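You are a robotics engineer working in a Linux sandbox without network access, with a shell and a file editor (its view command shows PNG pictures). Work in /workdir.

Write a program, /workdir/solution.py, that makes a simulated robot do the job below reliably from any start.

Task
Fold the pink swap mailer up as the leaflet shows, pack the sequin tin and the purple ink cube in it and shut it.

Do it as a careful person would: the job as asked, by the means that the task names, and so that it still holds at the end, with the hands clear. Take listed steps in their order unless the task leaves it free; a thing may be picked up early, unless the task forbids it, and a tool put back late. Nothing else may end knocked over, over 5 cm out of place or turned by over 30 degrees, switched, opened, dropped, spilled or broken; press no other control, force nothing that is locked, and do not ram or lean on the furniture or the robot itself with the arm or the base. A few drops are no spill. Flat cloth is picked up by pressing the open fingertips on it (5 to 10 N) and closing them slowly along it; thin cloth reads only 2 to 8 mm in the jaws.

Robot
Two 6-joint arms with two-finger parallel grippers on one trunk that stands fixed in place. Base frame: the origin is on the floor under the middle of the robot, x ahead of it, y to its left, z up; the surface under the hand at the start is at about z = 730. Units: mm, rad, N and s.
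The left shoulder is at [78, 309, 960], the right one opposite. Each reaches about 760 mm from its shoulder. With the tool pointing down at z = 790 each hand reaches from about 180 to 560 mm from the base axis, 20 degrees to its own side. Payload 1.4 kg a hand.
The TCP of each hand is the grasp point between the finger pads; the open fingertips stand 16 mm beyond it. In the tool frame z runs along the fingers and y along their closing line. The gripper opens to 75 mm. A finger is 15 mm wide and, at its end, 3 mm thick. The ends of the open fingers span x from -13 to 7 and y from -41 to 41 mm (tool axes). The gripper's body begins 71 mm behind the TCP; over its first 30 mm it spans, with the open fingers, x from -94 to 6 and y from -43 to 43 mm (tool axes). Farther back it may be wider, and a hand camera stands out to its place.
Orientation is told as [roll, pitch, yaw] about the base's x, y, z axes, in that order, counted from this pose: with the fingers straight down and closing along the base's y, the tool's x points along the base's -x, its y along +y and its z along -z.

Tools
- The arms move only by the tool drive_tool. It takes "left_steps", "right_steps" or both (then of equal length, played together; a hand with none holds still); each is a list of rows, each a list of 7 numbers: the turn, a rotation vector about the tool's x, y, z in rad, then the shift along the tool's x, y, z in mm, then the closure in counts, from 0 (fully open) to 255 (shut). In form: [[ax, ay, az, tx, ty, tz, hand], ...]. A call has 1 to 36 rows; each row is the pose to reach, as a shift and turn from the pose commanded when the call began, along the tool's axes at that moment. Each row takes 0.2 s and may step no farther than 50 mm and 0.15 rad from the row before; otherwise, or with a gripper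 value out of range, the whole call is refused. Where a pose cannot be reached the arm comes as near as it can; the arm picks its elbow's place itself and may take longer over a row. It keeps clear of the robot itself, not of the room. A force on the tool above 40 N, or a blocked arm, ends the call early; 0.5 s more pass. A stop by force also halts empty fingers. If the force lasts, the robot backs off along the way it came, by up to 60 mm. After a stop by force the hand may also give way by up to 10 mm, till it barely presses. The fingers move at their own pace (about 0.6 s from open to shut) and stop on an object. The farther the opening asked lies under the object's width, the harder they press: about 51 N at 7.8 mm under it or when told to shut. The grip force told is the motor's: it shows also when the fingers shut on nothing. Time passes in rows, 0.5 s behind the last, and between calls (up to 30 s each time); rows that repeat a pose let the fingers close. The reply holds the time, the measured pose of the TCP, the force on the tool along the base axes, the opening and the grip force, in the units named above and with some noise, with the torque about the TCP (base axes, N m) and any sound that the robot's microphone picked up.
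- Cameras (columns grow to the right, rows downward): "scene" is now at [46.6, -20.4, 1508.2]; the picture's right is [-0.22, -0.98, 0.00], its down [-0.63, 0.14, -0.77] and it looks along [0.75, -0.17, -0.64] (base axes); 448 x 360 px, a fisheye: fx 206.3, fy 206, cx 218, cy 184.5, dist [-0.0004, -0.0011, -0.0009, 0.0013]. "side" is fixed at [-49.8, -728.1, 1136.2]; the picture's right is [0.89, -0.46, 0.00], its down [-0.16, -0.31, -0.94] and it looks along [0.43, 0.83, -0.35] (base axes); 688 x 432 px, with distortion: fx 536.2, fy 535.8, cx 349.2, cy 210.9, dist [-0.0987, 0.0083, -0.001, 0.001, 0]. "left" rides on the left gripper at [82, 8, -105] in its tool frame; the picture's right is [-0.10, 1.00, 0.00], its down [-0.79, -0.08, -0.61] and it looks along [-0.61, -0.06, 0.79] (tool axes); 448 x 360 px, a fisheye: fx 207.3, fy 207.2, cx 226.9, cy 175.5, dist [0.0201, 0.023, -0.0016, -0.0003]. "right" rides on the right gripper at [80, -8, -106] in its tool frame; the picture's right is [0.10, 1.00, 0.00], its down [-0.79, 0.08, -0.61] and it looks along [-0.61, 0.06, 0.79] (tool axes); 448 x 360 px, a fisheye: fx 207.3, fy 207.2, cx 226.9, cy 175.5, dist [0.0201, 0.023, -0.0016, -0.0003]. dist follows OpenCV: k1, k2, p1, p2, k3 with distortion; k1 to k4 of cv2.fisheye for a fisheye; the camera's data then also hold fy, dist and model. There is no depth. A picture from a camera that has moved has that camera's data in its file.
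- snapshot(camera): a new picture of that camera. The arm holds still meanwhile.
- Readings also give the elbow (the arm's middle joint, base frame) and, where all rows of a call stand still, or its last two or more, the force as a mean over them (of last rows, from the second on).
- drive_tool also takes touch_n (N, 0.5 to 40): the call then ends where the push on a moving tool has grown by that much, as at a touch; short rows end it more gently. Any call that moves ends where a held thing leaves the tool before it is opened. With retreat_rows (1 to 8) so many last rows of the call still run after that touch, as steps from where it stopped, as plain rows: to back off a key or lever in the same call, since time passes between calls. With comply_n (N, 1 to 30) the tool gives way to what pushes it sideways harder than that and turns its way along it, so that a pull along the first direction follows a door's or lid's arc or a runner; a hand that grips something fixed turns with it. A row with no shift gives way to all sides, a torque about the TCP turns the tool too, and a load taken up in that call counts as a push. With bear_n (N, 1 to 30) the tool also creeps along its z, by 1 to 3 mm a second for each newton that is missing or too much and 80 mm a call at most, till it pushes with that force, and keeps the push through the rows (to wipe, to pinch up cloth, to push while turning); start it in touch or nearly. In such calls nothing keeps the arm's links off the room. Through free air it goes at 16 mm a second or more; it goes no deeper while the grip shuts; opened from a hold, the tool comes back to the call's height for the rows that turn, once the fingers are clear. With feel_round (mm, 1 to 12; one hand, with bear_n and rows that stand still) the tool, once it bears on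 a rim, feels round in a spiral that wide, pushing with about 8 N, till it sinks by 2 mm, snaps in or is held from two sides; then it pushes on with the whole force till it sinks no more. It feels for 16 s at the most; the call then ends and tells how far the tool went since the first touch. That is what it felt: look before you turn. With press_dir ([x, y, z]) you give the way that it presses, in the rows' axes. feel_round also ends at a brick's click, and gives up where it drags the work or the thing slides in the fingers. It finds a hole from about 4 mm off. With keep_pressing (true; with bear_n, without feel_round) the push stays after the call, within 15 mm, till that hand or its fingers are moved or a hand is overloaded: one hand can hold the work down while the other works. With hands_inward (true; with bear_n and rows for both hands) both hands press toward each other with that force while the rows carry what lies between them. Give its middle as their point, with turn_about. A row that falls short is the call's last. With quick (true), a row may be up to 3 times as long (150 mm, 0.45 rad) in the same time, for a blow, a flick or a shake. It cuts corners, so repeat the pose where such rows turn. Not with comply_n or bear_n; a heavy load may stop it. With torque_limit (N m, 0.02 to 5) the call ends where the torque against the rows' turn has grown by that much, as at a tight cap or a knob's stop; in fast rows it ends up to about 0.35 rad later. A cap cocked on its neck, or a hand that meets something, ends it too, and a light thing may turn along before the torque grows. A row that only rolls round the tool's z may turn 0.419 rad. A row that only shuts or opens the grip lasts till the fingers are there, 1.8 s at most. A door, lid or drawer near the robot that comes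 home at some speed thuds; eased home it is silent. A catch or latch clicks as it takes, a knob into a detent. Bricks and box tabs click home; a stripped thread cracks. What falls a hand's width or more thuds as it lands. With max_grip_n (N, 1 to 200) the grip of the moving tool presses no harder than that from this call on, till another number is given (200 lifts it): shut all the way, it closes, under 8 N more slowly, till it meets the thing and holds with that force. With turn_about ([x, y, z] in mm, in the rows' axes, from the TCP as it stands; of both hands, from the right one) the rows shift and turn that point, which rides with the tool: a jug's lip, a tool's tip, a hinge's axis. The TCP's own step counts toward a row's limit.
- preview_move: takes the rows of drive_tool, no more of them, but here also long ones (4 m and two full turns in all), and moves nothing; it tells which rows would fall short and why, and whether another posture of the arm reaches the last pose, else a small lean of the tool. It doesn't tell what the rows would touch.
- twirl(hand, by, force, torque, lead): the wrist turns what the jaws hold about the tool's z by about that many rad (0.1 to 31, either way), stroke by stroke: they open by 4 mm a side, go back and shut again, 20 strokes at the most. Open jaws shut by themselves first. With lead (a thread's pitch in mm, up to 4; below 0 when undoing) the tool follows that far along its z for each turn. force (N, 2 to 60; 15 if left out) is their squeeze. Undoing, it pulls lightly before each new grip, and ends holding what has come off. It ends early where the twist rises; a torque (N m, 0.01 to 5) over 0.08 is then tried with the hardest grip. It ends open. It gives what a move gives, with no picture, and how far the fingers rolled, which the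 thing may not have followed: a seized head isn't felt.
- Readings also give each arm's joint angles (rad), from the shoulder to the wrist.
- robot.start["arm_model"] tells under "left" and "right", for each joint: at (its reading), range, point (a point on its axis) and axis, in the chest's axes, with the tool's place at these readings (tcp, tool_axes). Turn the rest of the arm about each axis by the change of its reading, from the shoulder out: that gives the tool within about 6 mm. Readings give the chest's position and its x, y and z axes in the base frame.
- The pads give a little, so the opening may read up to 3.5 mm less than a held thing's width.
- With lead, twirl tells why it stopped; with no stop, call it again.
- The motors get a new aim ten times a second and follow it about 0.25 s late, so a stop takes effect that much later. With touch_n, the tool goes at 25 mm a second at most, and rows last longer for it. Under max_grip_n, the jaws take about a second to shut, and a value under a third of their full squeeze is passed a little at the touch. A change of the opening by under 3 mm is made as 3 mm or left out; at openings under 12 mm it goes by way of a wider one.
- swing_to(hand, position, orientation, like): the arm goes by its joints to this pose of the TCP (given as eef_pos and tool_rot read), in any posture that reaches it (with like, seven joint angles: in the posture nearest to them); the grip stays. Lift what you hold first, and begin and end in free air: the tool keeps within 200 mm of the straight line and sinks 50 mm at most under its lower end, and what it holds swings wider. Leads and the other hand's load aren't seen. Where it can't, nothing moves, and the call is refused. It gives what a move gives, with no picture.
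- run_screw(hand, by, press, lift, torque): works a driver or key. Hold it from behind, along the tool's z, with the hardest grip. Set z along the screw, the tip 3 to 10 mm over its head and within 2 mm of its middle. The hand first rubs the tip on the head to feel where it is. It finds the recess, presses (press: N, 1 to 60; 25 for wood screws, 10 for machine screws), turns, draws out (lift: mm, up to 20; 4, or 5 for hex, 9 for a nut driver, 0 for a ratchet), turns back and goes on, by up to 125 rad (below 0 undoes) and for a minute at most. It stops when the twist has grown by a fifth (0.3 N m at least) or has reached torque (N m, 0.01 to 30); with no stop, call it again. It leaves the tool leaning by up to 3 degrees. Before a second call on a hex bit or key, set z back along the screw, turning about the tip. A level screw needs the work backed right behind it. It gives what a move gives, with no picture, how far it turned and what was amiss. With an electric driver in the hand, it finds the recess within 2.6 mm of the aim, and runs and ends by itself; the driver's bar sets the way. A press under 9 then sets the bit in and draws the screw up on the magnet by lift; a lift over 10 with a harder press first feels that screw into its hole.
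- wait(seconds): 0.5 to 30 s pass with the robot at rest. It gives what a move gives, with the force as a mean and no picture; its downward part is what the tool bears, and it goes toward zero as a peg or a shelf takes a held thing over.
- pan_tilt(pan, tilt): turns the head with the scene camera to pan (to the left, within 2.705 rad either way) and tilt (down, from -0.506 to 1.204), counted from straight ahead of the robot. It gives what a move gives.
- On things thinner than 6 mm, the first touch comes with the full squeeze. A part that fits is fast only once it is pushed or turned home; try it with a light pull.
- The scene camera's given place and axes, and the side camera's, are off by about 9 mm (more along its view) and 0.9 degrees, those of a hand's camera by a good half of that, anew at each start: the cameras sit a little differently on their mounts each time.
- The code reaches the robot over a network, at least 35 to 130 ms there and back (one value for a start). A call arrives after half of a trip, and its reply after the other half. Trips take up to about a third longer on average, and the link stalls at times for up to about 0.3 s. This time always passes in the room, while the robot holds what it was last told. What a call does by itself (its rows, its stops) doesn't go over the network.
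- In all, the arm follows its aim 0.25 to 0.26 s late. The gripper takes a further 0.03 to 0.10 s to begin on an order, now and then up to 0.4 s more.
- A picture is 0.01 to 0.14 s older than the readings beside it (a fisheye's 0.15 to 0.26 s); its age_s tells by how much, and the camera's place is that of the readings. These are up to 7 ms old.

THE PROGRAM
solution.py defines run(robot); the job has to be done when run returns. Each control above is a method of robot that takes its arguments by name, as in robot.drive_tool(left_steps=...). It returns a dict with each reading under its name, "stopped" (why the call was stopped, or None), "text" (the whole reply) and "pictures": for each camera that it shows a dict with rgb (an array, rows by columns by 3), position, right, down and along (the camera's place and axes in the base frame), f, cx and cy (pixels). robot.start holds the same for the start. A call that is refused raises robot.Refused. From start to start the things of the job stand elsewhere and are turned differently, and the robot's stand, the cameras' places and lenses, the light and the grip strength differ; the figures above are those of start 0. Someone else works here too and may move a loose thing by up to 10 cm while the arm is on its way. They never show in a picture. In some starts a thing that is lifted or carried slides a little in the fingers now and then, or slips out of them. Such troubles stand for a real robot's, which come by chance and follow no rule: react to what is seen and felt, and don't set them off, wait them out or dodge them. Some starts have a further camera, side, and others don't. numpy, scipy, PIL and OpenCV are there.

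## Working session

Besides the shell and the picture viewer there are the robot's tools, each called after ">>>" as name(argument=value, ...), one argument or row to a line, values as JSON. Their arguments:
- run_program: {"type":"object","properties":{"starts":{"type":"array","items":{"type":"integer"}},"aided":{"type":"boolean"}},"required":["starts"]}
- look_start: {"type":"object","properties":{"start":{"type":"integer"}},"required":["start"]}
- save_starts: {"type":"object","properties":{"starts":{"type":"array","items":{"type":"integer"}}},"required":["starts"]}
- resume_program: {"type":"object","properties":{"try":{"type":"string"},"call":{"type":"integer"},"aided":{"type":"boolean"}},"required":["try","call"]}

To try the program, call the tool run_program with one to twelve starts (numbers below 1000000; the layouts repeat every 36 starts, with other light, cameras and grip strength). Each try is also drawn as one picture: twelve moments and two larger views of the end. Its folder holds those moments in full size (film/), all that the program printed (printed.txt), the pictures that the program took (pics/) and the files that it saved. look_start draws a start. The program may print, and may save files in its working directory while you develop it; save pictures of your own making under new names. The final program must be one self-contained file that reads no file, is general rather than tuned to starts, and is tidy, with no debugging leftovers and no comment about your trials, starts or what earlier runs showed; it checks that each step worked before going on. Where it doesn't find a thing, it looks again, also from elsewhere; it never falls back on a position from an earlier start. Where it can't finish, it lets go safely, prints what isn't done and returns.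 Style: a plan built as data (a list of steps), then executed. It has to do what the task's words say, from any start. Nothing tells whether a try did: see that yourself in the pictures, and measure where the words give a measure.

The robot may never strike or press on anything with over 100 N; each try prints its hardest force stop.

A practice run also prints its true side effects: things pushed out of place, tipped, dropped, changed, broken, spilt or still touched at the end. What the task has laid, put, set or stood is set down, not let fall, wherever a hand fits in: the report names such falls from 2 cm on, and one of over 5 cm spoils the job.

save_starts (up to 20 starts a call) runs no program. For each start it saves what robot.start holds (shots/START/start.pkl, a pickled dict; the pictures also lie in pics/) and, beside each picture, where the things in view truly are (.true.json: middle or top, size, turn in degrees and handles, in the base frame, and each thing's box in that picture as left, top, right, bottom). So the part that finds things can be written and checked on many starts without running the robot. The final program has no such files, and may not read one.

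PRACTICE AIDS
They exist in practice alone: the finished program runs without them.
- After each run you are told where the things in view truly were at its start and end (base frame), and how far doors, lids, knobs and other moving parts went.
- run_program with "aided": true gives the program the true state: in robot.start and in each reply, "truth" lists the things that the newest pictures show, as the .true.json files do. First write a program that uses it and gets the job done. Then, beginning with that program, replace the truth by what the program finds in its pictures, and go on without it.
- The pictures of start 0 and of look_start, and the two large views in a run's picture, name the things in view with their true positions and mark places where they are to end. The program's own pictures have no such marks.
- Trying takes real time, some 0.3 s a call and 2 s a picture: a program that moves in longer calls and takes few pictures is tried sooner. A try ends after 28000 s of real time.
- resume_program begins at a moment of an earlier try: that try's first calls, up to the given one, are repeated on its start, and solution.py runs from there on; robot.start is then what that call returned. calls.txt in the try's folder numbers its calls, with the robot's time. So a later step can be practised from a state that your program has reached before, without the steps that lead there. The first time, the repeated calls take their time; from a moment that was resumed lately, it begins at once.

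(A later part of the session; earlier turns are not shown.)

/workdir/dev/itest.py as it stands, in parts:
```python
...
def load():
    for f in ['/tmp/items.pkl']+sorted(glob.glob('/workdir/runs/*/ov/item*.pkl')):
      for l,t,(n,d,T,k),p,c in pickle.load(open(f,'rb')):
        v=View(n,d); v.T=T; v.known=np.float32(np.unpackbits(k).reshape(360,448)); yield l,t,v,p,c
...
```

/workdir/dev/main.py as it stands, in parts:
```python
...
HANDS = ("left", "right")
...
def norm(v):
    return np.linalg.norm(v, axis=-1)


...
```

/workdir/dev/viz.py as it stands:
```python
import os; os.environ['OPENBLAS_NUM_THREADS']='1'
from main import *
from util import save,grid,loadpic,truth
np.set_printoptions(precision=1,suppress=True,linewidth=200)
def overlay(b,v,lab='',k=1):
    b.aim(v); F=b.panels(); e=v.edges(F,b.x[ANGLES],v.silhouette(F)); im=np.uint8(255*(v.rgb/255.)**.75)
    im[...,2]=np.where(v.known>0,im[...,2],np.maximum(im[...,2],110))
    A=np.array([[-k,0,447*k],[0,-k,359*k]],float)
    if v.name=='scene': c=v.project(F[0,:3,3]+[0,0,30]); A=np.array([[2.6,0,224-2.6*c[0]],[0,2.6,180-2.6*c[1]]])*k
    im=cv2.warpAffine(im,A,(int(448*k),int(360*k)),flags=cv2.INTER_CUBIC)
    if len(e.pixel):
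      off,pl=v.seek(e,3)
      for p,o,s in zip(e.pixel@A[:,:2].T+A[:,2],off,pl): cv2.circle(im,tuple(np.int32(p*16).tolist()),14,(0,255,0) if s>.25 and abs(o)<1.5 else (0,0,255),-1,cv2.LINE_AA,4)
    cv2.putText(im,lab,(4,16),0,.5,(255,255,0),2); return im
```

```bash
cd /workdir && cat src/60_motion.py src/70_job.py
```

```text
# ---------------------------------------------------------------- moving

# A pose of the fingers, the point on them that works, the force that it is to give, and the opening.
Way = namedtuple("Way", "T tip force gap", defaults=(TIP, np.zeros(3), None))
# The same for one row of a call, by joint angles.
Row = namedtuple("Row", "q tip force gap")


def leaning(toward, lean, roll=0):
    """Tool axes with the fingers leaning from straight down toward a compass direction."""
    return turn(Z, toward) @ turn(Y, -lean) @ turn(Z, roll) @ np.diag([-1., 1, -1])


def sideways(lean):
    """Tool axes with the jaws closing in the y-z plane and the fingers leaning toward +y."""
    return leaning(90, lean, -90)


def jaws(closing, pointing):
    """Tool axes from the line along which the jaws close and the way that the fingers point."""
    z = unit(np.asarray(pointing, float))
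    y = unit(closing - z * (z @ closing))
    return np.column_stack([np.cross(y, z), y, z])


def outward(hand, point):
    """The compass direction from the shoulder to the point."""
    return heading(point[:2] - SHOULDER[hand][:2])


class Stance:
    """Makes ways in a frame. They are written for the frame's right half; sign -1 mirrors them."""

    def __init__(self, frame, sign=1):
        self.frame, self.sign = frame, sign

    def __call__(self, point, axes, tip=TIP, force=(0, 0, 0), gap=None):
        mirror, flip = np.array([self.sign, 1, 1]), np.array([1, self.sign, 1])
        axes, tip = mirror[:, None] * axes * flip, flip * tip
        return Way(self.frame @ pose(mirror * point - axes @ tip, axes), tip, self.frame[:3, :3] @ (mirror * force), gap)


over_table = Stance(on_table(0, 0))


def shifted(way, by):
    return way._replace(T=pose(by) @ way.T)


def drawn_back(way, by):
    return shifted(way, -by * way.T[:3, 2])


class Arms:
    """Moves the true fingertips: it allows for the arms' errors, and bends their soft joints for a wanted force."""

    def __init__(self, robot, belief):
        self.robot, self.belief, self.reply = robot, belief, robot.start
        self.rows = {hand: Row(None, TIP, None, self.opening(hand)) for hand in HANDS}
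        self.sent, self.clicks, self.still = {}, 0, False
        for hand in HANDS:
            self.start_afresh(hand)

    def start_afresh(self, hand):
        self.sent[hand] = self.reading(hand)
        self.rows[hand] = self.rows[hand]._replace(q=self.joints(hand), force=np.zeros(3))

    def reading(self, hand):
        axes = Rotation.from_euler("xyz", self.reply[hand + "_tool_rot"]).as_matrix() @ leaning(0, 0)
        return pose(self.reply[hand + "_eef_pos"], axes)

    def opening(self, hand):
        return self.reply[hand + "_finger_gap"]

    def joints(self, hand):
        return joints_for(hand, self.reading(hand))[0]

    def frames(self, hand, q=None):
        return arm_frames(hand, self.joints(hand) if q is None else q, self.belief.error(hand))

    def aim(self, hand, **changes):
        """The way that the hand was last sent to."""
        q, *rest = self.rows[hand]
        return Way(self.frames(hand, q)[-1], *rest)._replace(**changes)

    def lag(self, hand):
        """From where the working point is to where it was sent."""
        way = self.aim(hand)
        return apply(way.T, way.tip) - apply(self.frames(hand)[-1], way.tip)

    def solve(self, hand, T):
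        q, room = joints_for(hand, T)
        for _ in range(4):
            q, room = joints_for(hand, T @ inv(self.frames(hand, q)[-1]) @ arm_frames(hand, q)[-1])
        return q, room

    def reaches(self, hand, ways, spare=.05):
        for way in ways:
            q, room = self.solve(hand, way.T)
            if room < spare or gap_to_pedestal(arm_balls(arm_frames(hand, q))) < 25:
                return False
        return True

    def command(self, hand, row):
        frames = arm_frames(hand, row.q)
        q = row.q + levers(frames, apply(frames[-1], row.tip)) @ row.force / STIFFNESS
        return arm_frames(hand, np.clip(q, LIMITS[:, 0] + .01, LIMITS[:, 1] - .01))

    def drive(self, rows, hold=0, **options):
        rows = {hand: line + line[-1:] * hold for hand, line in rows.items()}
        frames = {hand: [self.command(hand, row) for row in rows.get(hand, [self.rows[hand]])] for hand in HANDS}
        left, right = np.broadcast_arrays(*([arm_balls(F) for F in frames[hand]] for hand in HANDS))
        room = [min(gap_between(a, b, False), gap_to_pedestal(a), gap_to_pedestal(b)) for a, b in zip(left, right)]
        if min(room) < min(5, room[0] - 1):
            raise Trouble("an arm would come too near the robot itself")
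        for first in range(0, len(left), 36):
            steps = {}
            for hand, line in rows.items():
                part = list(zip(frames[hand], line))[first:first + 36]
                moves = [(inv(self.sent[hand]) @ F[-1], row.gap) for F, row in part]
                steps[hand + "_steps"] = [[*rotvec(D[:3, :3]), *D[:3, 3], int(round(np.clip(255 - 3.4 * gap, 0, 255)))]
                                          for D, gap in moves]
            self.reply, self.still = self.robot.drive_tool(**steps, **options), False
            self.clicks += "click" in str(self.reply.get("heard"))
            last = min(first + 36, len(left)) - 1
            for hand, line in rows.items():
                self.sent[hand], self.rows[hand] = frames[hand][last][-1], line[last]
            halted = [hand for hand in HANDS
                      if self.reply["stopped"] or any(key.startswith(hand + " hand out of reach") for key in self.reply)]
            for hand in halted:
                self.start_afresh(hand)
            if halted:
                raise Trouble(self.reply["stopped"] or f"the {halted[0]} hand fell short")

    def move(self, paths, speed=120, hold=0, **options):
        """Takes hands along straight lines through their ways, in step with each other."""
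        last, rows = {hand: self.aim(hand) for hand in paths}, {hand: [] for hand in paths}
        for k in range(max(map(len, paths.values()))):
            goal = {hand: ways[min(k, len(ways) - 1)] for hand, ways in paths.items()}
            count = 1 + int(max(max(5 * norm(b.T[:3, 3] - a.T[:3, 3]) / speed, norm(b.force - a.force) / 2.5,
                                    norm(rotvec(a.T[:3, :3].T @ b.T[:3, :3])) / .12)
                                for a, b in zip(last.values(), goal.values())))
            for hand, b in goal.items():
                a = last[hand]
                last[hand] = b = b._replace(gap=a.gap if b.gap is None else b.gap)
                for t in np.arange(1, count + 1) / count:
                    q, room = self.solve(hand, blend(a.T, b.T, t))
                    if room < -.03:
                        raise Trouble(f"the {hand} hand cannot reach there")
                    rows[hand].append(Row(q, b.tip, a.force + t * (b.force - a.force), a.gap + t * (b.gap - a.gap)))
        self.drive(rows, hold, **options)

    def swing(self, hand, legs):
        """Takes a free hand by its joints along legs: from a posture, to a posture, with an opening."""
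        rows = [self.rows[hand]._replace(tip=TIP, force=np.zeros(3))]
        for start, end, gap in legs:
            if abs(gap - rows[-1].gap) > 3:
                rows += [rows[-1]] * 2 * (len(rows) > 1) + [rows[-1]._replace(gap=gap)]
            samples = [arm_frames(hand, q)[-1] for q in np.linspace(start, end, 9)]
            steps = [inv(A) @ B for A, B in zip(samples, samples[1:])]
            count = int(.99 + 8 * max(max(norm(D[:3, 3]) / 36, norm(rotvec(D[:3, :3])) / .135) for D in steps))
            rows += [rows[-1]._replace(q=q) for q in np.linspace(start, end, count + 1)[1:]]
        self.drive({hand: rows})

    def grip(self, hand, gap, force=200):
        self.drive({hand: [self.rows[hand]._replace(gap=gap)]}, hold=3, max_grip_n=force)
        return self.opening(hand)

    def wait(self, seconds):
        self.reply, self.still = self.robot.wait(seconds=seconds), True

    def settle(self, hand, most=2):
        """Against springy card: changes the push, by a few N at most, till the working point is where it was sent."""
        for _ in range(2):
            row, lag = self.rows[hand], self.lag(hand)
            if norm(lag) < 2:
                break
            frames = arm_frames(hand, row.q)
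            J = levers(frames, apply(frames[-1], row.tip))
            more = .85 * np.linalg.solve(J.T @ (J / STIFFNESS[:, None]), lag)
            self.drive({hand: [row._replace(force=row.force + more * min(1, most / norm(more)))]}, hold=1)


# ---------------------------------------------------------------- looking and getting about

CAMERAS = ("left", "right", "scene")


def other(hand):
    return HANDS[hand == "left"]


def rest(hand):
    return over_table((300, -400 * SIDE[hand], 190), leaning(0, 5), gap=75)


class Job:
    """What the steps share: the arms, the estimate, and a map of the table."""

    def __init__(self, robot):
        self.robot, self.belief = robot, Belief()
        self.arms = Arms(robot, self.belief)
        self.found, self.attempt = False, 0
        self.inland = np.zeros(GROUND.shape[:2])  # distance to where the free table ends
        self.headroom = np.full(GROUND.shape[:2], 1e3)  # distance to what stands at its back
        self.bench = self.station = None  # the mailer's place (x, y, yaw) while it is flat, and afterwards
        self.things = {}  # where they were last seen
        self.load = None  # the hand and the thing that it carries
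        self.holders = set()  # the hands that grip the mailer

    def stance(self, side="right"):
        return Stance(self.belief.box, SIDE[side])

    def view(self, camera):
        if not self.arms.still:
            self.arms.wait(.8)
        data = self.robot.snapshot(camera=camera)["pictures"][camera]
        view = View(camera, data, self.arms.joints(camera) if camera in HANDS else None)
        if camera in HANDS and camera not in self.belief.mount:
            self.belief.mount[camera] = inv(self.arms.reading(camera)) @ view.told
        self.belief.aim(view)
        for hand in HANDS:
            view.hide_arm(self.arms.frames(hand), self.arms.opening(hand), hand == camera)
        return view

    def look(self, cameras=CAMERAS, shift=6, sweep=0, **unsure):
        """Takes pictures and finds the mailer in them, first near its believed place and then anywhere.

        It may have moved by about shift, its free creases by up to sweep, and the named creases within their ranges.
        """
        belief = self.belief
        for crease, (low, high) in unsure.items():
            belief.expect((high - low) / 5, **{crease: (low + high) / 2})
        belief.allow(shift, bool(self.holders))
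        views = [self.view(camera) for camera in cameras]
        before = belief.x.copy(), belief.P.copy()
        share, P = belief.update(views, {**belief.loosen(sweep), **unsure}) if self.found else (0, None)
        if share < .75:
            views += [] if "scene" in cameras else [self.view("scene")]
            fits = [(belief.likeness(views), share, belief.x, P)] * self.found
            belief.x = before[0].copy()
            for _ in range(1 + self.found):
                belief.x[ANGLES.stop:] = before[0][ANGLES.stop:]
                belief.search(next(view for view in views if view.name == "scene"), 70 if self.found else 180)
                share, P = belief.update(views, belief.loosen(60))
                fits.append((belief.likeness(views), share, belief.x.copy(), P))
            _, share, belief.x, P = max(fits, key=lambda fit: fit[0])
        if share < .6:
            belief.x, belief.P = before
            raise Trouble("the mailer is not seen well enough")
        belief.P, self.found = P, True
        for view in views:
            belief.aim(view)
        return views

    def survey(self, cameras):
        """Maps the free part of the table: what has the tint of the table round the blank."""
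        green, covered = np.zeros((2, *GROUND.shape[:2]), bool)
        for view in self.look(cameras):
            pixels = view.project(GROUND)
            known, tint = sample(view.known, pixels) > .9, cv2.blur(sample(view.logs @ ROSY, pixels), (3, 3))
            off_card = distance_to(sample(view.silhouette(self.belief.panels()), pixels) > 0)
            around = known & (abs(off_card - 50) < 30) & (tint < .02)
            if around.sum() > 50:
                green[known], covered[known] = tint[known] < np.median(tint[around]) + .04, off_card[known] < 20
        _, parts, sizes, _ = cv2.connectedComponentsWithStats(np.uint8(green))
        if len(sizes) < 2:
            raise Trouble("the table is not seen")
        hull = cv2.convexHull(cv2.findNonZero(np.uint8(parts == 1 + sizes[1:, cv2.CC_STAT_AREA].argmax())))
        free = distance_to(distance_to(green | covered) > 35) > 35
        free &= cv2.fillPoly(np.zeros(free.shape, np.uint8), [hull], 1) > 0
        self.inland = distance_to(~free)
        self.headroom = distance_to(~free & (GROUND[..., 0] > 540) & (abs(GROUND[..., 1]) < 280))

    def clearance(self, hand, q, gap, panels):
        """How far the hand and arm stay from everything known."""
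        frames = self.arms.frames(hand, q)
        balls = arm_balls(frames)
        points = np.vstack([balls[BEHIND_PALM], apply(frames[-1], np.vstack(gripper_parts(round(gap))))])
        radii = np.pad(RADII[BEHIND_PALM], (0, len(points) - len(RADII[BEHIND_PALM])))
        height = points[:, 2] - TABLE
        apart = [height + 8, self.headroom[cell(points)] + .2 * height]
        apart += [np.maximum(norm(points[:, :2] - place[:2]) - 26, height - 14) for place in self.things.values()]
        if self.found:
            apart += list(CARD.distances(panels, points))
        read, beside = arm_balls(arm_frames(hand, q)), arm_balls(self.arms.command(other(hand), self.arms.rows[other(hand)]))
        return min((apart - radii).min(), gap_to_pedestal(read), gap_between(read, beside, False),
                   gap_between(balls, arm_balls(self.arms.frames(other(hand)))))

    def travel(self, hand, way):
        """Takes a free hand to the way, round whatever is between."""
        arms, panels = self.arms, self.belief.panels()
        if arms.aim(hand).force.any():
            self.let_go(hand, 20)
        here = arms.aim(hand)
        gap = here.gap if way.gap is None else way.gap

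        def stops(way):
            away = unit((way.T[:3, 3] - panels[0, :3, 3]) * (1, 1, 0))
            detours = [0 * Z, -55 * way.T[:3, 2], 50 * Z, 120 * Z, 80 * away + 25 * Z, 120 * away + 110 * Z,
                       -130 * SIDE[hand] * Y + 40 * Z, -110 * way.T[:3, 2]]
            solved = [arms.solve(hand, w.T) for w in [shifted(way, by) for by in detours] + [rest(hand)]]
            return [tuple(q) if room > 0 else None for q, room in solved]

        @lru_cache(None)
        def room(a, b, gap):
            count = 2 + int(abs(np.subtract(a, b)) @ SWAY / 30)
            return min(self.clearance(hand, q, gap, panels) for q in np.linspace(a, b, count))

        starts, ends = [tuple(arms.rows[hand].q)] + stops(here)[1:], stops(way)
        if ends[0] is None:
            raise Trouble(f"the {hand} hand cannot reach there")
        routes = sorted(([(starts[0], a, here.gap), (a, b, max(gap, here.gap)), (b, ends[0], gap)]
                         for a in starts for b in ends if a and b),
                        key=lambda legs: sum(norm(np.subtract(a, b) * SWAY) for a, b, _ in legs))
        tight = {q: room(q, q, opening) - 1.5 for q, opening in ((starts[0], here.gap), (ends[0], gap))}
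        for wanted, legs in itertools.product((20, 10, 3), routes):
            if all(room(a, b, gap) >= min(wanted, tight.get(a, wanted), tight.get(b, wanted)) for a, b, gap in legs):
                return arms.swing(hand, legs)
        raise Trouble(f"there is no free way for the {hand} hand")

    def press(self, hand, way, force):
        """Holds the card down with the shut fingertips."""
        self.travel(hand, shifted(way, 20 * Z)._replace(gap=0))
        self.arms.move({hand: [way, way._replace(force=-force * Z)]}, speed=60)

    def clamp(self, hand):
        """Shuts the jaws on the card that is between them."""
        self.holders.add(hand)
        if self.arms.grip(hand, 0) < .5:
            raise Trouble(f"the {hand} hand has missed the card")

    def let_go(self, hand, by=45):
        """Takes the force off, opens the jaws if they hold the card, and draws the hand back."""
        arms = self.arms
        ways = [arms.aim(hand, force=np.zeros(3))]
        if hand in self.holders:
            arms.move({hand: ways})
            arms.grip(hand, arms.opening(hand) + 22)
            self.holders.remove(hand)
            ways = [arms.aim(hand)]
        exits = [drawn_back(ways[0], by), shifted(ways[0], by * Z), shifted(ways[0], by * (Z + X - SIDE[hand] * Y) / 2)]
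        arms.move({hand: ways + [way for way in exits if arms.reaches(hand, [way], 0)][:1]})

    def release(self):
        for hand in sorted(self.holders):
            self.let_go(hand, 70)
        self.retire()

    def free_hands(self):
        """Sets down or lets go whatever the hands hold, and takes them clear."""
        if self.load:
            (hand, thing), self.load = self.load, None
            way = self.arms.aim(hand)
            if self.arms.grip(hand, 0, 15) > 10:
                self.arms.move({hand: [shifted(way, (TABLE + 21 - way.T[2, 3]) * Z)]}, speed=45)
            self.arms.grip(hand, thing.width + 8)
            del self.things[thing]
        for hand in sorted(HANDS, key=lambda hand: hand in self.holders):
            self.let_go(hand, 60)
        self.retire()

    def retire(self, hands=HANDS):
        for hand in sorted(hands, key=lambda hand: SIDE[hand] * self.arms.reading(hand)[1, 3]):
            if norm(self.arms.aim(hand).T[:3, 3] - rest(hand).T[:3, 3]) > 20:
                self.travel(hand, rest(hand))
```

```bash
cd /workdir && cat src/80_setup.py src/82_things.py; cat dev/build.sh dev/lg.sh dev/sm.py
```

```text
# ---------------------------------------------------------------- steps: getting ready

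def find_mailer(job):
    job.robot.pan_tilt(pan=0, tilt=1.12)
    job.retire()
    job.survey(["scene"])


def viewpoints(job, hand, boldness, random):
    """Poses of many kinds from which the hand's camera sees the flat blank."""
    middle, panels = apply(job.belief.box, MIDDLE), job.belief.panels()
    for _ in range(400):
        place = (middle[:2] + (400, -60 * SIDE[hand])) / 2 + random.uniform(-1, 1, 2) * (100, 190)
        toward, lean, roll = random.uniform((-40, 0, -130), (70, 65, 50)) * boldness
        way = over_table((*place, random.uniform(70, 150)),
                         leaning(outward(hand, place) + SIDE[hand] * toward, lean, SIDE[hand] * roll), gap=75)
        q, room = job.arms.solve(hand, way.T)
        sight = unit(apply(inv(way.T @ job.belief.mount[hand]), middle))
        if room > .15 and sight[2] > .8 and sight[1] < .05 and job.clearance(hand, q, 75, panels) > 50:
            yield way, q


def calibrate(job, hand, boldness):
    """Shows the blank to the hand's camera from the postures that the estimate is least sure of."""
    belief, random, mounts = job.belief, np.random.default_rng(len(boldness)), []

    def unsureness(choice):
        J = error_jacobian(job.arms.frames(hand, choice[1]), choice[1])[3:]
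        return np.trace(J @ belief.P[ERRORS[hand], ERRORS[hand]] @ J.T)

    if hand not in belief.mount:
        job.view(hand)
    for bold in boldness:
        choices = list(itertools.islice(viewpoints(job, hand, bold, random), 12))
        if not choices:
            continue
        job.travel(hand, max(choices, key=unsureness)[0])
        view = job.look([hand], shift=.1)[0]
        mounts.append(camera_mount(view, inv(job.arms.reading(hand)) @ view.told, job.arms.opening(hand))[:3, 3])
        change = np.median(mounts, 0) - belief.mount[hand][:3, 3]
        belief.mount[hand][:3, 3] += change
        belief.error(hand)[6, 3:6] -= change
    job.retire([hand])


def choose_bench(job):
    """Picks the place for the folding: on the table, and with room for the blank to turn."""
    def room(x):
        middle = cell((x, 30))
        return min(job.headroom[middle] - SWEEP, job.inland[middle] - 70, 25) - abs(x - 400) / 20

    job.retire()
    job.survey(CAMERAS)
    job.bench = np.array([max(range(378, 425, 2), key=room), -8, 3])
    job.station = np.array([max(job.bench[0], 408) + 12, 0, -90])


def drag(job, shift, degrees):
    """Slides the blank under both hands' fingertips, turning it about its middle."""
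    box, arms, paths = job.belief.box, job.arms, {}
    middle = apply(box, MIDDLE)
    motions = [pose(middle + t * shift, turn(Z, t * degrees)) @ pose(-middle) for t in np.linspace(0, 1, 7)]
    spots = GROUND[distance_to(CARD.label_at(apply(inv(box), GROUND)) < 0) > 12][::3]

    def strokes(hand):
        best = middle - 110 * SIDE[hand] * turn(Z, -degrees / 2) @ Y
        for spot, lean in itertools.product(spots[np.argsort(norm(spots - best))[:150]], (20, 35)):
            track = np.array([apply(motion, spot) for motion in motions]) + (2.5 - TABLE) * Z
            ways = [over_table(point, leaning(outward(hand, point), lean), force=2.5 * ahead - 5 * Z, gap=0)
                    for point, ahead in zip(track, unit(np.gradient(track, axis=0)))]
            if job.inland[cell(track)].min() > 20 and arms.reaches(hand, ways[::3], .2):
                yield ([ways[0]._replace(force=-push * Z) for push in (0, 5)] + ways
                       + [ways[-1]._replace(force=-push * Z) for push in (5, 0)])

    for hand in HANDS:
        paths[hand] = first(strokes(hand), f"the {hand} hand finds no spot to drag the blank by")
        paths[hand].append(shifted(paths[hand][-1], 60 * Z - 30 * SIDE[hand] * Y)._replace(gap=75))
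        paths[hand].insert(-1, shifted(paths[hand][-2], 20 * Z))
    for hand in HANDS:
        job.travel(hand, shifted(paths[hand][0], 22 * Z))
    arms.move(paths, speed=70)


def lay_out(job):
    """Brings the blank to the bench, with its lid to the robot's left. It is turned only where it has room."""
    job.look(["scene"])
    for _ in range(12):
        shift = apply(on_table(*job.bench), MIDDLE) - apply(job.belief.box, MIDDLE)
        degrees = wrap(job.bench[2] - job.belief.x[2])
        if norm(shift) < 10 and abs(degrees) < 3.5:
            return
        degrees = np.clip(degrees, -45, 45) * (norm(shift) < 35)
        shift /= max(1, norm(shift) / 130)
        drag(job, 1.2 * shift, 1.3 * degrees)
        yaw = job.belief.x[2] + degrees
        job.belief.x[PLACE] = *(apply(job.belief.box, MIDDLE) + shift - turn(Z, yaw) @ MIDDLE)[:2], wrap(yaw)
        job.look(HANDS, shift=12)
    raise Trouble("the blank does not come to its place")


# ---------------------------------------------------------------- steps: the tin and the cube

Grasp = namedtuple("Grasp", "hand toward lean")
PACKING_LEAN = 40  # keeps the gripper's body off the open lid


def holding(place, grasp, height=12.5, gap=None):
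    return over_table((*place[:2], height), leaning(grasp.toward, grasp.lean), np.array([0, 0, 9]), gap=gap)


def grasps(job, thing, place, leans=(PACKING_LEAN, 25, 10), spare=.1):
    """The grasps with which the thing can be taken there, the easiest first."""
    panels = job.belief.panels()
    directions = wrap(place[2] + np.arange(0, 360, 90 if thing.square else 15))
    for lean, hand in itertools.product(leans, sorted(HANDS, key=lambda hand: SIDE[hand] * place[1])):
        for toward in directions[np.argsort(abs(wrap(directions - outward(hand, place))))]:
            grasp = Grasp(hand, toward, lean)
            if job.arms.reaches(hand, [holding(place, grasp, height) for height in (12, 60)], spare):
                body = apply(holding(place, grasp).T, np.vstack(gripper_parts(75)))
                raised = body[body[:, 2] > TABLE + 10]
                if job.headroom[cell(body)].min() > 5 and CARD.distances(panels, raised).min() > 4:
                    yield grasp


def whereabouts(job, thing):
    """Where the thing may be: where it was last seen, then by new pictures from more and more places."""
    def likely(cameras, count):
        seen = [each for camera in cameras for each in thing.sightings(job.view(camera), job.headroom > 0)]
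        seen.sort(key=lambda each: -each[0] - .15 * (job.inland[cell(each[1])] > 0))
        return [place for score, place in seen[:count] if score > .22]

    if thing in job.things:
        yield job.things[thing]
    job.retire()
    yield from likely(CAMERAS, 4)
    for x, hand in itertools.product((470, 330), HANDS):
        job.travel(hand, over_table((x, -220 * SIDE[hand], 170), leaning(0, 0), gap=75))
        yield from likely([hand], 1)
        job.retire()


def find(job, thing):
    """Goes to the thing till the hand's own camera shows it under the fingers."""
    for place in whereabouts(job, thing):
        for _ in range(4):
            grasp = next(grasps(job, thing, place), None)
            if grasp is None:
                break
            steep = holding(place, grasp._replace(lean=14), 60, 75)
            job.travel(grasp.hand, steep if job.arms.reaches(grasp.hand, [steep], .3) else holding(place, grasp, 60, 75))
            score, seen = next(thing.sightings(job.view(grasp.hand), norm(GROUND[..., :2] - place[:2]) < 130))
            if score < .44:
                break
            job.things[thing] = seen
            if norm(seen[:2] - place[:2]) < 15:
                return seen
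            place = seen
    raise Trouble(f"the {thing.name} is not found within reach")


def take(job, thing, grasp):
    way = holding(job.things[thing], grasp, gap=75)
    job.travel(grasp.hand, shifted(way, 30 * Z))
    job.arms.move({grasp.hand: [way]}, speed=60, hold=2)
    if not thing.height < job.arms.grip(grasp.hand, 0, 15) < 1.2 * thing.width:
        job.arms.grip(grasp.hand, 75)
        raise Trouble(f"the {thing.name} is not in the jaws")
    job.load = grasp.hand, thing


def set_down(job, ways):
    """Carries the load through the ways and stands it at the last."""
    hand, thing = job.load
    job.arms.move({hand: ways[:-1]})
    job.arms.move({hand: [ways[-1], ways[-1]._replace(force=-2 * Z), ways[-1]]}, speed=45, hold=1)
    job.arms.grip(hand, job.arms.opening(hand) + 9)
    job.load, job.things[thing] = None, np.r_[apply(ways[-1].T, ways[-1].tip)[:2], heading(ways[-1].T[:3, 2])]


def passage(job, thing, hand, start, end):
    """Ways close over the table from start to end, straight or bowed, that keep the load off the other things."""
    panels = job.belief.panels()
    for bow in (0, 50, -50, 100):
        ways = [shifted(start._replace(T=blend(start.T, end.T, t)), 4 * t * (1 - t) * bow * X) for t in np.linspace(0, 1, 9)]
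        track = np.array([apply(way.T, way.tip) for way in ways[1:]])
        if (job.arms.reaches(hand, ways) and CARD.distances(panels, track + 15 * Z).min() > 36
                and all(norm(track[:, :2] - at[:2]).min() > 60 for each, at in job.things.items() if each is not thing)):
            return ways
    return None


def move_to_clear(job, thing, clear):
    """Stands the thing at the nearest place that is clear by that map, and from which it can be packed."""
    place = job.things[thing]
    merit = np.minimum.reduce([clear, job.inland - 50, job.headroom - 70]).clip(max=15)
    merit -= norm(GROUND[..., :2] - place[:2]) / 15
    choices = list(itertools.islice(grasps(job, thing, place), 2))

    def moves():
        for spot, grasp in itertools.product(GROUND.reshape(-1, 3)[np.argsort(-merit, axis=None)[:4000:7]], choices):
            for there in itertools.islice(grasps(job, thing, (*spot[:2], outward(grasp.hand, spot)), [grasp.lean], .2), 1):
                if there.hand == grasp.hand and any(grasps(job, thing, (*spot[:2], there.toward), [PACKING_LEAN], .2)):
                    ways = passage(job, thing, grasp.hand, holding(place, grasp, 27), holding(spot, there, 27))
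                    if ways:
                        yield grasp, ways + [holding(spot, there)]

    grasp, ways = first(moves(), f"there is no free place for the {thing.name}")
    take(job, thing, grasp)
    set_down(job, ways)
    job.let_go(grasp.hand)


def put_aside(job, thing):
    """Stands the thing clear of where the blank and the hands will pass, if it is not there already."""
    track = np.linspace(apply(job.belief.box, MIDDLE), apply(on_table(*job.bench), MIDDLE), 12)
    clear = np.minimum(norm(GROUND[:, :, None] - track).min(2) - SWEEP - 40,
                       280 * (norm((GROUND[..., :2] - (job.bench[0] + 15, 10)) / (250, 305)) - 1))
    if clear[cell(find(job, thing))] < 0:
        move_to_clear(job, thing, clear)
    job.retire()


#!/bin/sh
cd /workdir && cat src/[0-9]*.py > dev/main.py && python3 -m pyflakes dev/main.py 2>/dev/null; python3 -c "import ast;ast.parse(open('/workdir/dev/main.py').read())"
#!/bin/sh
# lg.sh RUN FROM TO [m]: log lines by call number; m includes moves
f=$(ls -d /workdir/runs/$1*|head -1)/log.txt
awk -v a=${2:-0} -v b=${3:-9999} -v m=${4:-n} '$1>=a && $1<=b && ($2!="move" || m=="m" || /TROUBLE/)' $f | sed 's/  */ /g;s/\[ /[/g;s/ \]/]/g;s/\. / /g;s/\.\]/]/g' | cut -c1-210
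import sys,glob,re
KEY={'crease the front':'F','crease the back':'B','raise the back':'B','raise the front':'B','right back ear':'RBE','right front ear':'RFE','left back ear':'LBE','left front ear':'LFE','right wing':'RW','left wing':'LW','tuck flap':'T','shut':'L'}
for d in sorted(glob.glob(f'/workdir/runs/{sys.argv[1]}*'),key=lambda s:int(s.split('start')[1])):
    out=[];cur=None;last='';multi=0;end=''
    for l in list(open(d+'/log.txt'))+['0 STEP 99 x']:
        w=l.split()
        if w[1]=='STEP':
            if cur:
                m=re.search(rf' {cur}=(\S+)',last); out.append(f'{cur}{m[1] if m else "?"}')
            cur=next((v for k,v in KEY.items() if k in l),None)
        elif w[1]=='look': last=l; multi+=bool(re.search(r'\[[\d.]+, ',l))
        elif w[1]=='END': end=' '.join(w[2:])
    print(d.split('start')[1]+':',' '.join(out),f'| searches {multi}',end)
```

```bash
cd /workdir && cat >> dev/harness.py <<'EOF'
def auto(robot,runs,**k):
    """resume from whichever checkpoint of those runs matches robot.start"""
    import glob
    best=None
    for f in glob.glob(f'/workdir/runs/{runs}*/ck_*.pkl'):
        r=pickle.load(open(f,'rb'))[0].arms.reply
        d=abs(r['t']-robot.start['t'])+sum(np.linalg.norm(np.subtract(r[h+'_eef_pos'],robot.start[h+'_eef_pos'])) for h in HANDS)
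        if best is None or d<best[0]: best=(d,f)
    p=best[1].split('/'); print('resume',p[-2],p[-1],round(best[0],2))
    run(robot,resume=(p[-2],int(p[-1][3:-4])),**k)
EOF
cat > solution.py <<'EOF'
import sys; sys.path.insert(0,'/workdir/dev')
import harness
harness.TELL+=['shut']
def run(robot): harness.auto(robot,'079',first=25)
EOF
sh dev/build.sh; ls runs/079_start4/ck_435.pkl runs/079_start5/ck_426.pkl runs/079_start20/ck_399.pkl runs/079_start27/ck_424.pkl; du -sh runs/079_start4/ck_435.pkl; nproc; df -h /workdir | tail -1
```

```text
runs/079_start20/ck_399.pkl
runs/079_start27/ck_424.pkl
runs/079_start4/ck_435.pkl
runs/079_start5/ck_426.pkl
488K	runs/079_start4/ck_435.pkl
2
/dev/vda        252G  4.4G   77G   6% /
```

>>> resume_program(
  try="079_start4",
  call=435,
  aided=true,
)

```text
start 4: the program ran to its end; ended at 1048 s after 123 calls; force stops 0; side effects: none; picture: runs/080_start4/film.png
truly, at the start (base frame, mm): pink swap mailer middle [432.0, -82.0, 731.0], turned -164.0 degrees; sequin tin middle [594.0, -280.0, 739.0], turned 173.0 degrees; pink swap mailer inside top [433.0, -86.0, 732.0], turned -164.0 degrees; purple ink cube middle [531.0, 227.0, 739.0], turned 149.0 degrees; pink pennant middle [382.0, 535.0, 738.0], turned -90.0 degrees; teal pennant middle [382.0, 435.0, 738.0], turned -90.0 degrees; yellow pennant middle [452.0, 485.0, 738.0], turned -90.0 degrees; purple pennant middle [452.0, 410.0, 738.0], turned -90.0 degrees; beige release board middle [487.0, 482.0, 732.0], turned -90.0 degrees; letter c sticker middle [522.0, 535.0, 738.0], turned -90.0 degrees; letter r sticker middle [522.0, 435.0, 738.0], turned -90.0 degrees; letter u sticker middle [592.0, 485.0, 738.0], turned -90.0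 degrees; letter t sticker middle [592.0, 410.0, 738.0], turned -90.0 degrees; layout page middle [482.0, 750.0, 731.0], turned -90.0 degrees; pink swap mailer right lid wing middle [387.0, -251.0, 731.0], turned to 0.0 degrees (shut 90.0, open 0.0); pink swap mailer tuck flap middle [492.0, -293.0, 731.0], turned to -0.0 degrees (shut 90.0, open 0.0)
truly, at the end (base frame, mm): pink swap mailer middle [382.0, 9.0, 731.0], turned -107.0 degrees; sequin tin middle [368.0, -15.0, 741.0], turned 150.0 degrees; pink swap mailer inside top [386.0, 8.0, 732.0], turned -107.0 degrees; purple ink cube middle [388.0, 33.0, 741.0], turned 161.0 degrees; pink swap mailer lid middle [433.0, -6.0, 829.0], turned to -4.3 degrees (shut 90.0, open 0.0); pink swap mailer back wall middle [430.0, -6.0, 755.0], turned to 91.1 degrees (shut 90.0, open 0.0); pink swap mailer left lid wing middle [437.0, 66.0, 832.0], turned to 96.7 degrees (shut 90.0, open 0.0); pink swap mailer tuck flap middle [417.0, -2.0, 887.0], turned to 68.8 degrees (shut 90.0, open 0.0); pink swap mailer left wall top middle [406.0, 85.0, 779.0], turned to 88.2 degrees (shut 90.0, open 0.0); pink swap mailer front wall middle [334.0, 25.0, 755.0], turned to 90.6 degrees (shut 90.0, open 0.0); pink swap mailer left back ear middle [433.0, 76.0, 753.0], turned to 89.4 degrees (shut 90.0, open 0.0); pink swap mailer left front ear middle [378.0, 93.0, 753.0], turned to 89.4 degrees (shut 90.0, open 0.0); pink swap mailer right lid wing middle [395.0, -69.0, 832.0], turned to 96.4 degrees (shut 90.0, open 0.0); pink swap mailer left inner wall middle [405.0, 82.0, 756.0], turned to 90.9 degrees (shut 90.0, open 0.0); pink swap mailer left outer wall middle [406.0, 87.0, 755.0], turned to 89.4 degrees (shut 90.0,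 open 0.0); pink swap mailer right back ear middle [386.0, -74.0, 753.0], turned to 89.4 degrees (shut 90.0, open 0.0)
truly, parts that move: pink swap mailer right lid wing turns from 90 (shut) to 0 (open) degrees: 0 at the start, 0 to 164.9 on the way, 96.4 at the end; pink swap mailer tuck flap turns from 90 (shut) to 0 (open) degrees: -0 at the start, -9.1 to 116.2 on the way, 68.8 at the end; pink swap mailer right back ear turns from 90 (shut) to 0 (open) degrees: 0 at the start, -54.5 to 147.6 on the way, 89.4 at the end; pink swap mailer lid turns from 90 (shut) to 0 (open) degrees: -0 at the start, -30.9 to 14.5 on the way, -4.3 at the end; pink swap mailer right inner wall turns from 90 (shut) to 0 (open) degrees: -0 at the start, -0.5 to 109.7 on the way, 91.3 at the end; pink swap mailer right outer wall turns from 90 (shut) to 0 (open) degrees: -0 at the start, -0 to 90.5 on the way, 89.4 at the end; pink swap mailer right wall top turns from 90 (shut) to 0 (open) degrees: -0 at the start, -0.7 to 102.8 on the way, 87.8 at the end; pink swap mailer right front ear turns from 90 (shut) to 0 (open) degrees: -0 at the start, -0 to 155.8 on the way, 89.4 at the end
resume 079_start4 ck_435.pkl 0.93
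458 shut the lid: the mailer is not seen well enough
508 shut the lid: the mailer is not seen well enough
558 shut the lid: the mailer is not seen well enough
FAILED 25 shut the lid
```

```bash
cd /workdir && sh dev/lg.sh 080_start4 435 475 m; ls runs/080_start4/pics | sed -n 1,30p | tr '\n' ' '
```

```text
435 STEP 25 shut the lid
438 look make_room:1556 lrs [0.93] [442 2 -97] d [-5.8 -3.1 -0.9] L=-10 T=70 LW=92 RW=89/86 
441 move close_wings:1591 l lag [0.2 0.6 -1.6] F [0.7 -1 0.3] g 0.0 r lag [1.7 0.8 -1.2] F [0.8 -0.7 0.2] g 0.0
442 move close_wings:1592 l lag [-1.6 -1.9 3.6] F [-0.1 2.6 -0.4] g 0.0 r lag [1.7 2.4 2.5] F [-0.5 1.5 -0.9] g 0.0
445 look close_wings:1593 lr [1.0] [443 3 -96] d [-5.9 -3.3 -0.5] L=-13/-14 T=70/69 LW=99/97 RW=96/97 
448 move shut:1619 l lag [0.6 -2.4 -1.7] F [-0.8 0.5 0.7] g 0.0 r lag [-4.8 8.8 10.3] F [-1.2 2.9 -1.3] g 74.9
449 TRUE ([373.0, 18.0, 731.0], -114.0, 0) L=-9 LW=97
451 move shut:1626 r lag [-1 5.3 1.9] F [0.3 -0.4 0.1] g 74.9 l lag [0.8 -1.2 2.6] F [0.7 0.6 -1.3] g 0.0
452 TRUE ([373.0, 18.0, 731.0], -114.0, 0) L=-10
453 move shut:1627 l lag [1.6 -0.1 2.2] F [0.4 0.1 -2.4] g 0.0
454 TRUE ([373.0, 18.0, 731.0], -114.0, 0) L=-10 LW=97 T=69 RW=96
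458 look shut:1628 lrs [0.06, 0.41, 0.41] [443 3 -96] d [70.1 -15.3 17.5] L=45/-10! T=70/69 LW=99/97 RW=96/96 FAIL
458 PRINT shut the lid: the mailer is not seen well enough
459 move let_go:999 l lag [2 -0.8 1.2] F [1.5 0.9 -0.9] g 0.0
460 move let_go:999 r lag [1.3 -1.5 1.4] F [-0.9 0.1 0.7] g 74.9
466 look carry_out:1715 lrs [0.93] [367 14 -114] d [-5.7 -3.6 0.2] L=-10 T=70 LW=98 RW=96/96 
469 look hold_front:1393 lrs [0.96] [367 15 -114] d [-5.7 -3.4 0.2] L=-10 T=70 LW=98 RW=97/96 
472 look hold_front:1402 l [0.96] [366 13 -114] d [-7.3 -4.5 0] L=-10/-10 T=70/69 LW=98/97 RW=96 
474 move hold_front:1405 l lag [4.3 -1.2 -1.8] F [1.1 -1.6 1.1] g 39.9
487_scene.json 487_scene.png 488_left.json 488_left.png 489_right.json 489_right.png 490_scene.json 490_scene.png 496_left.json 496_left.png 497_right.json 497_right.png 501_scene.json 501_scene.png 504_scene.json 504_scene.png 506_scene.json 506_scene.png 508_left.json 508_left.png 509_right.json 509_right.png 510_scene.json 510_scene.png 516_left.json 516_left.png 517_right.json 517_right.png 518_scene.json 518_scene.png 
```

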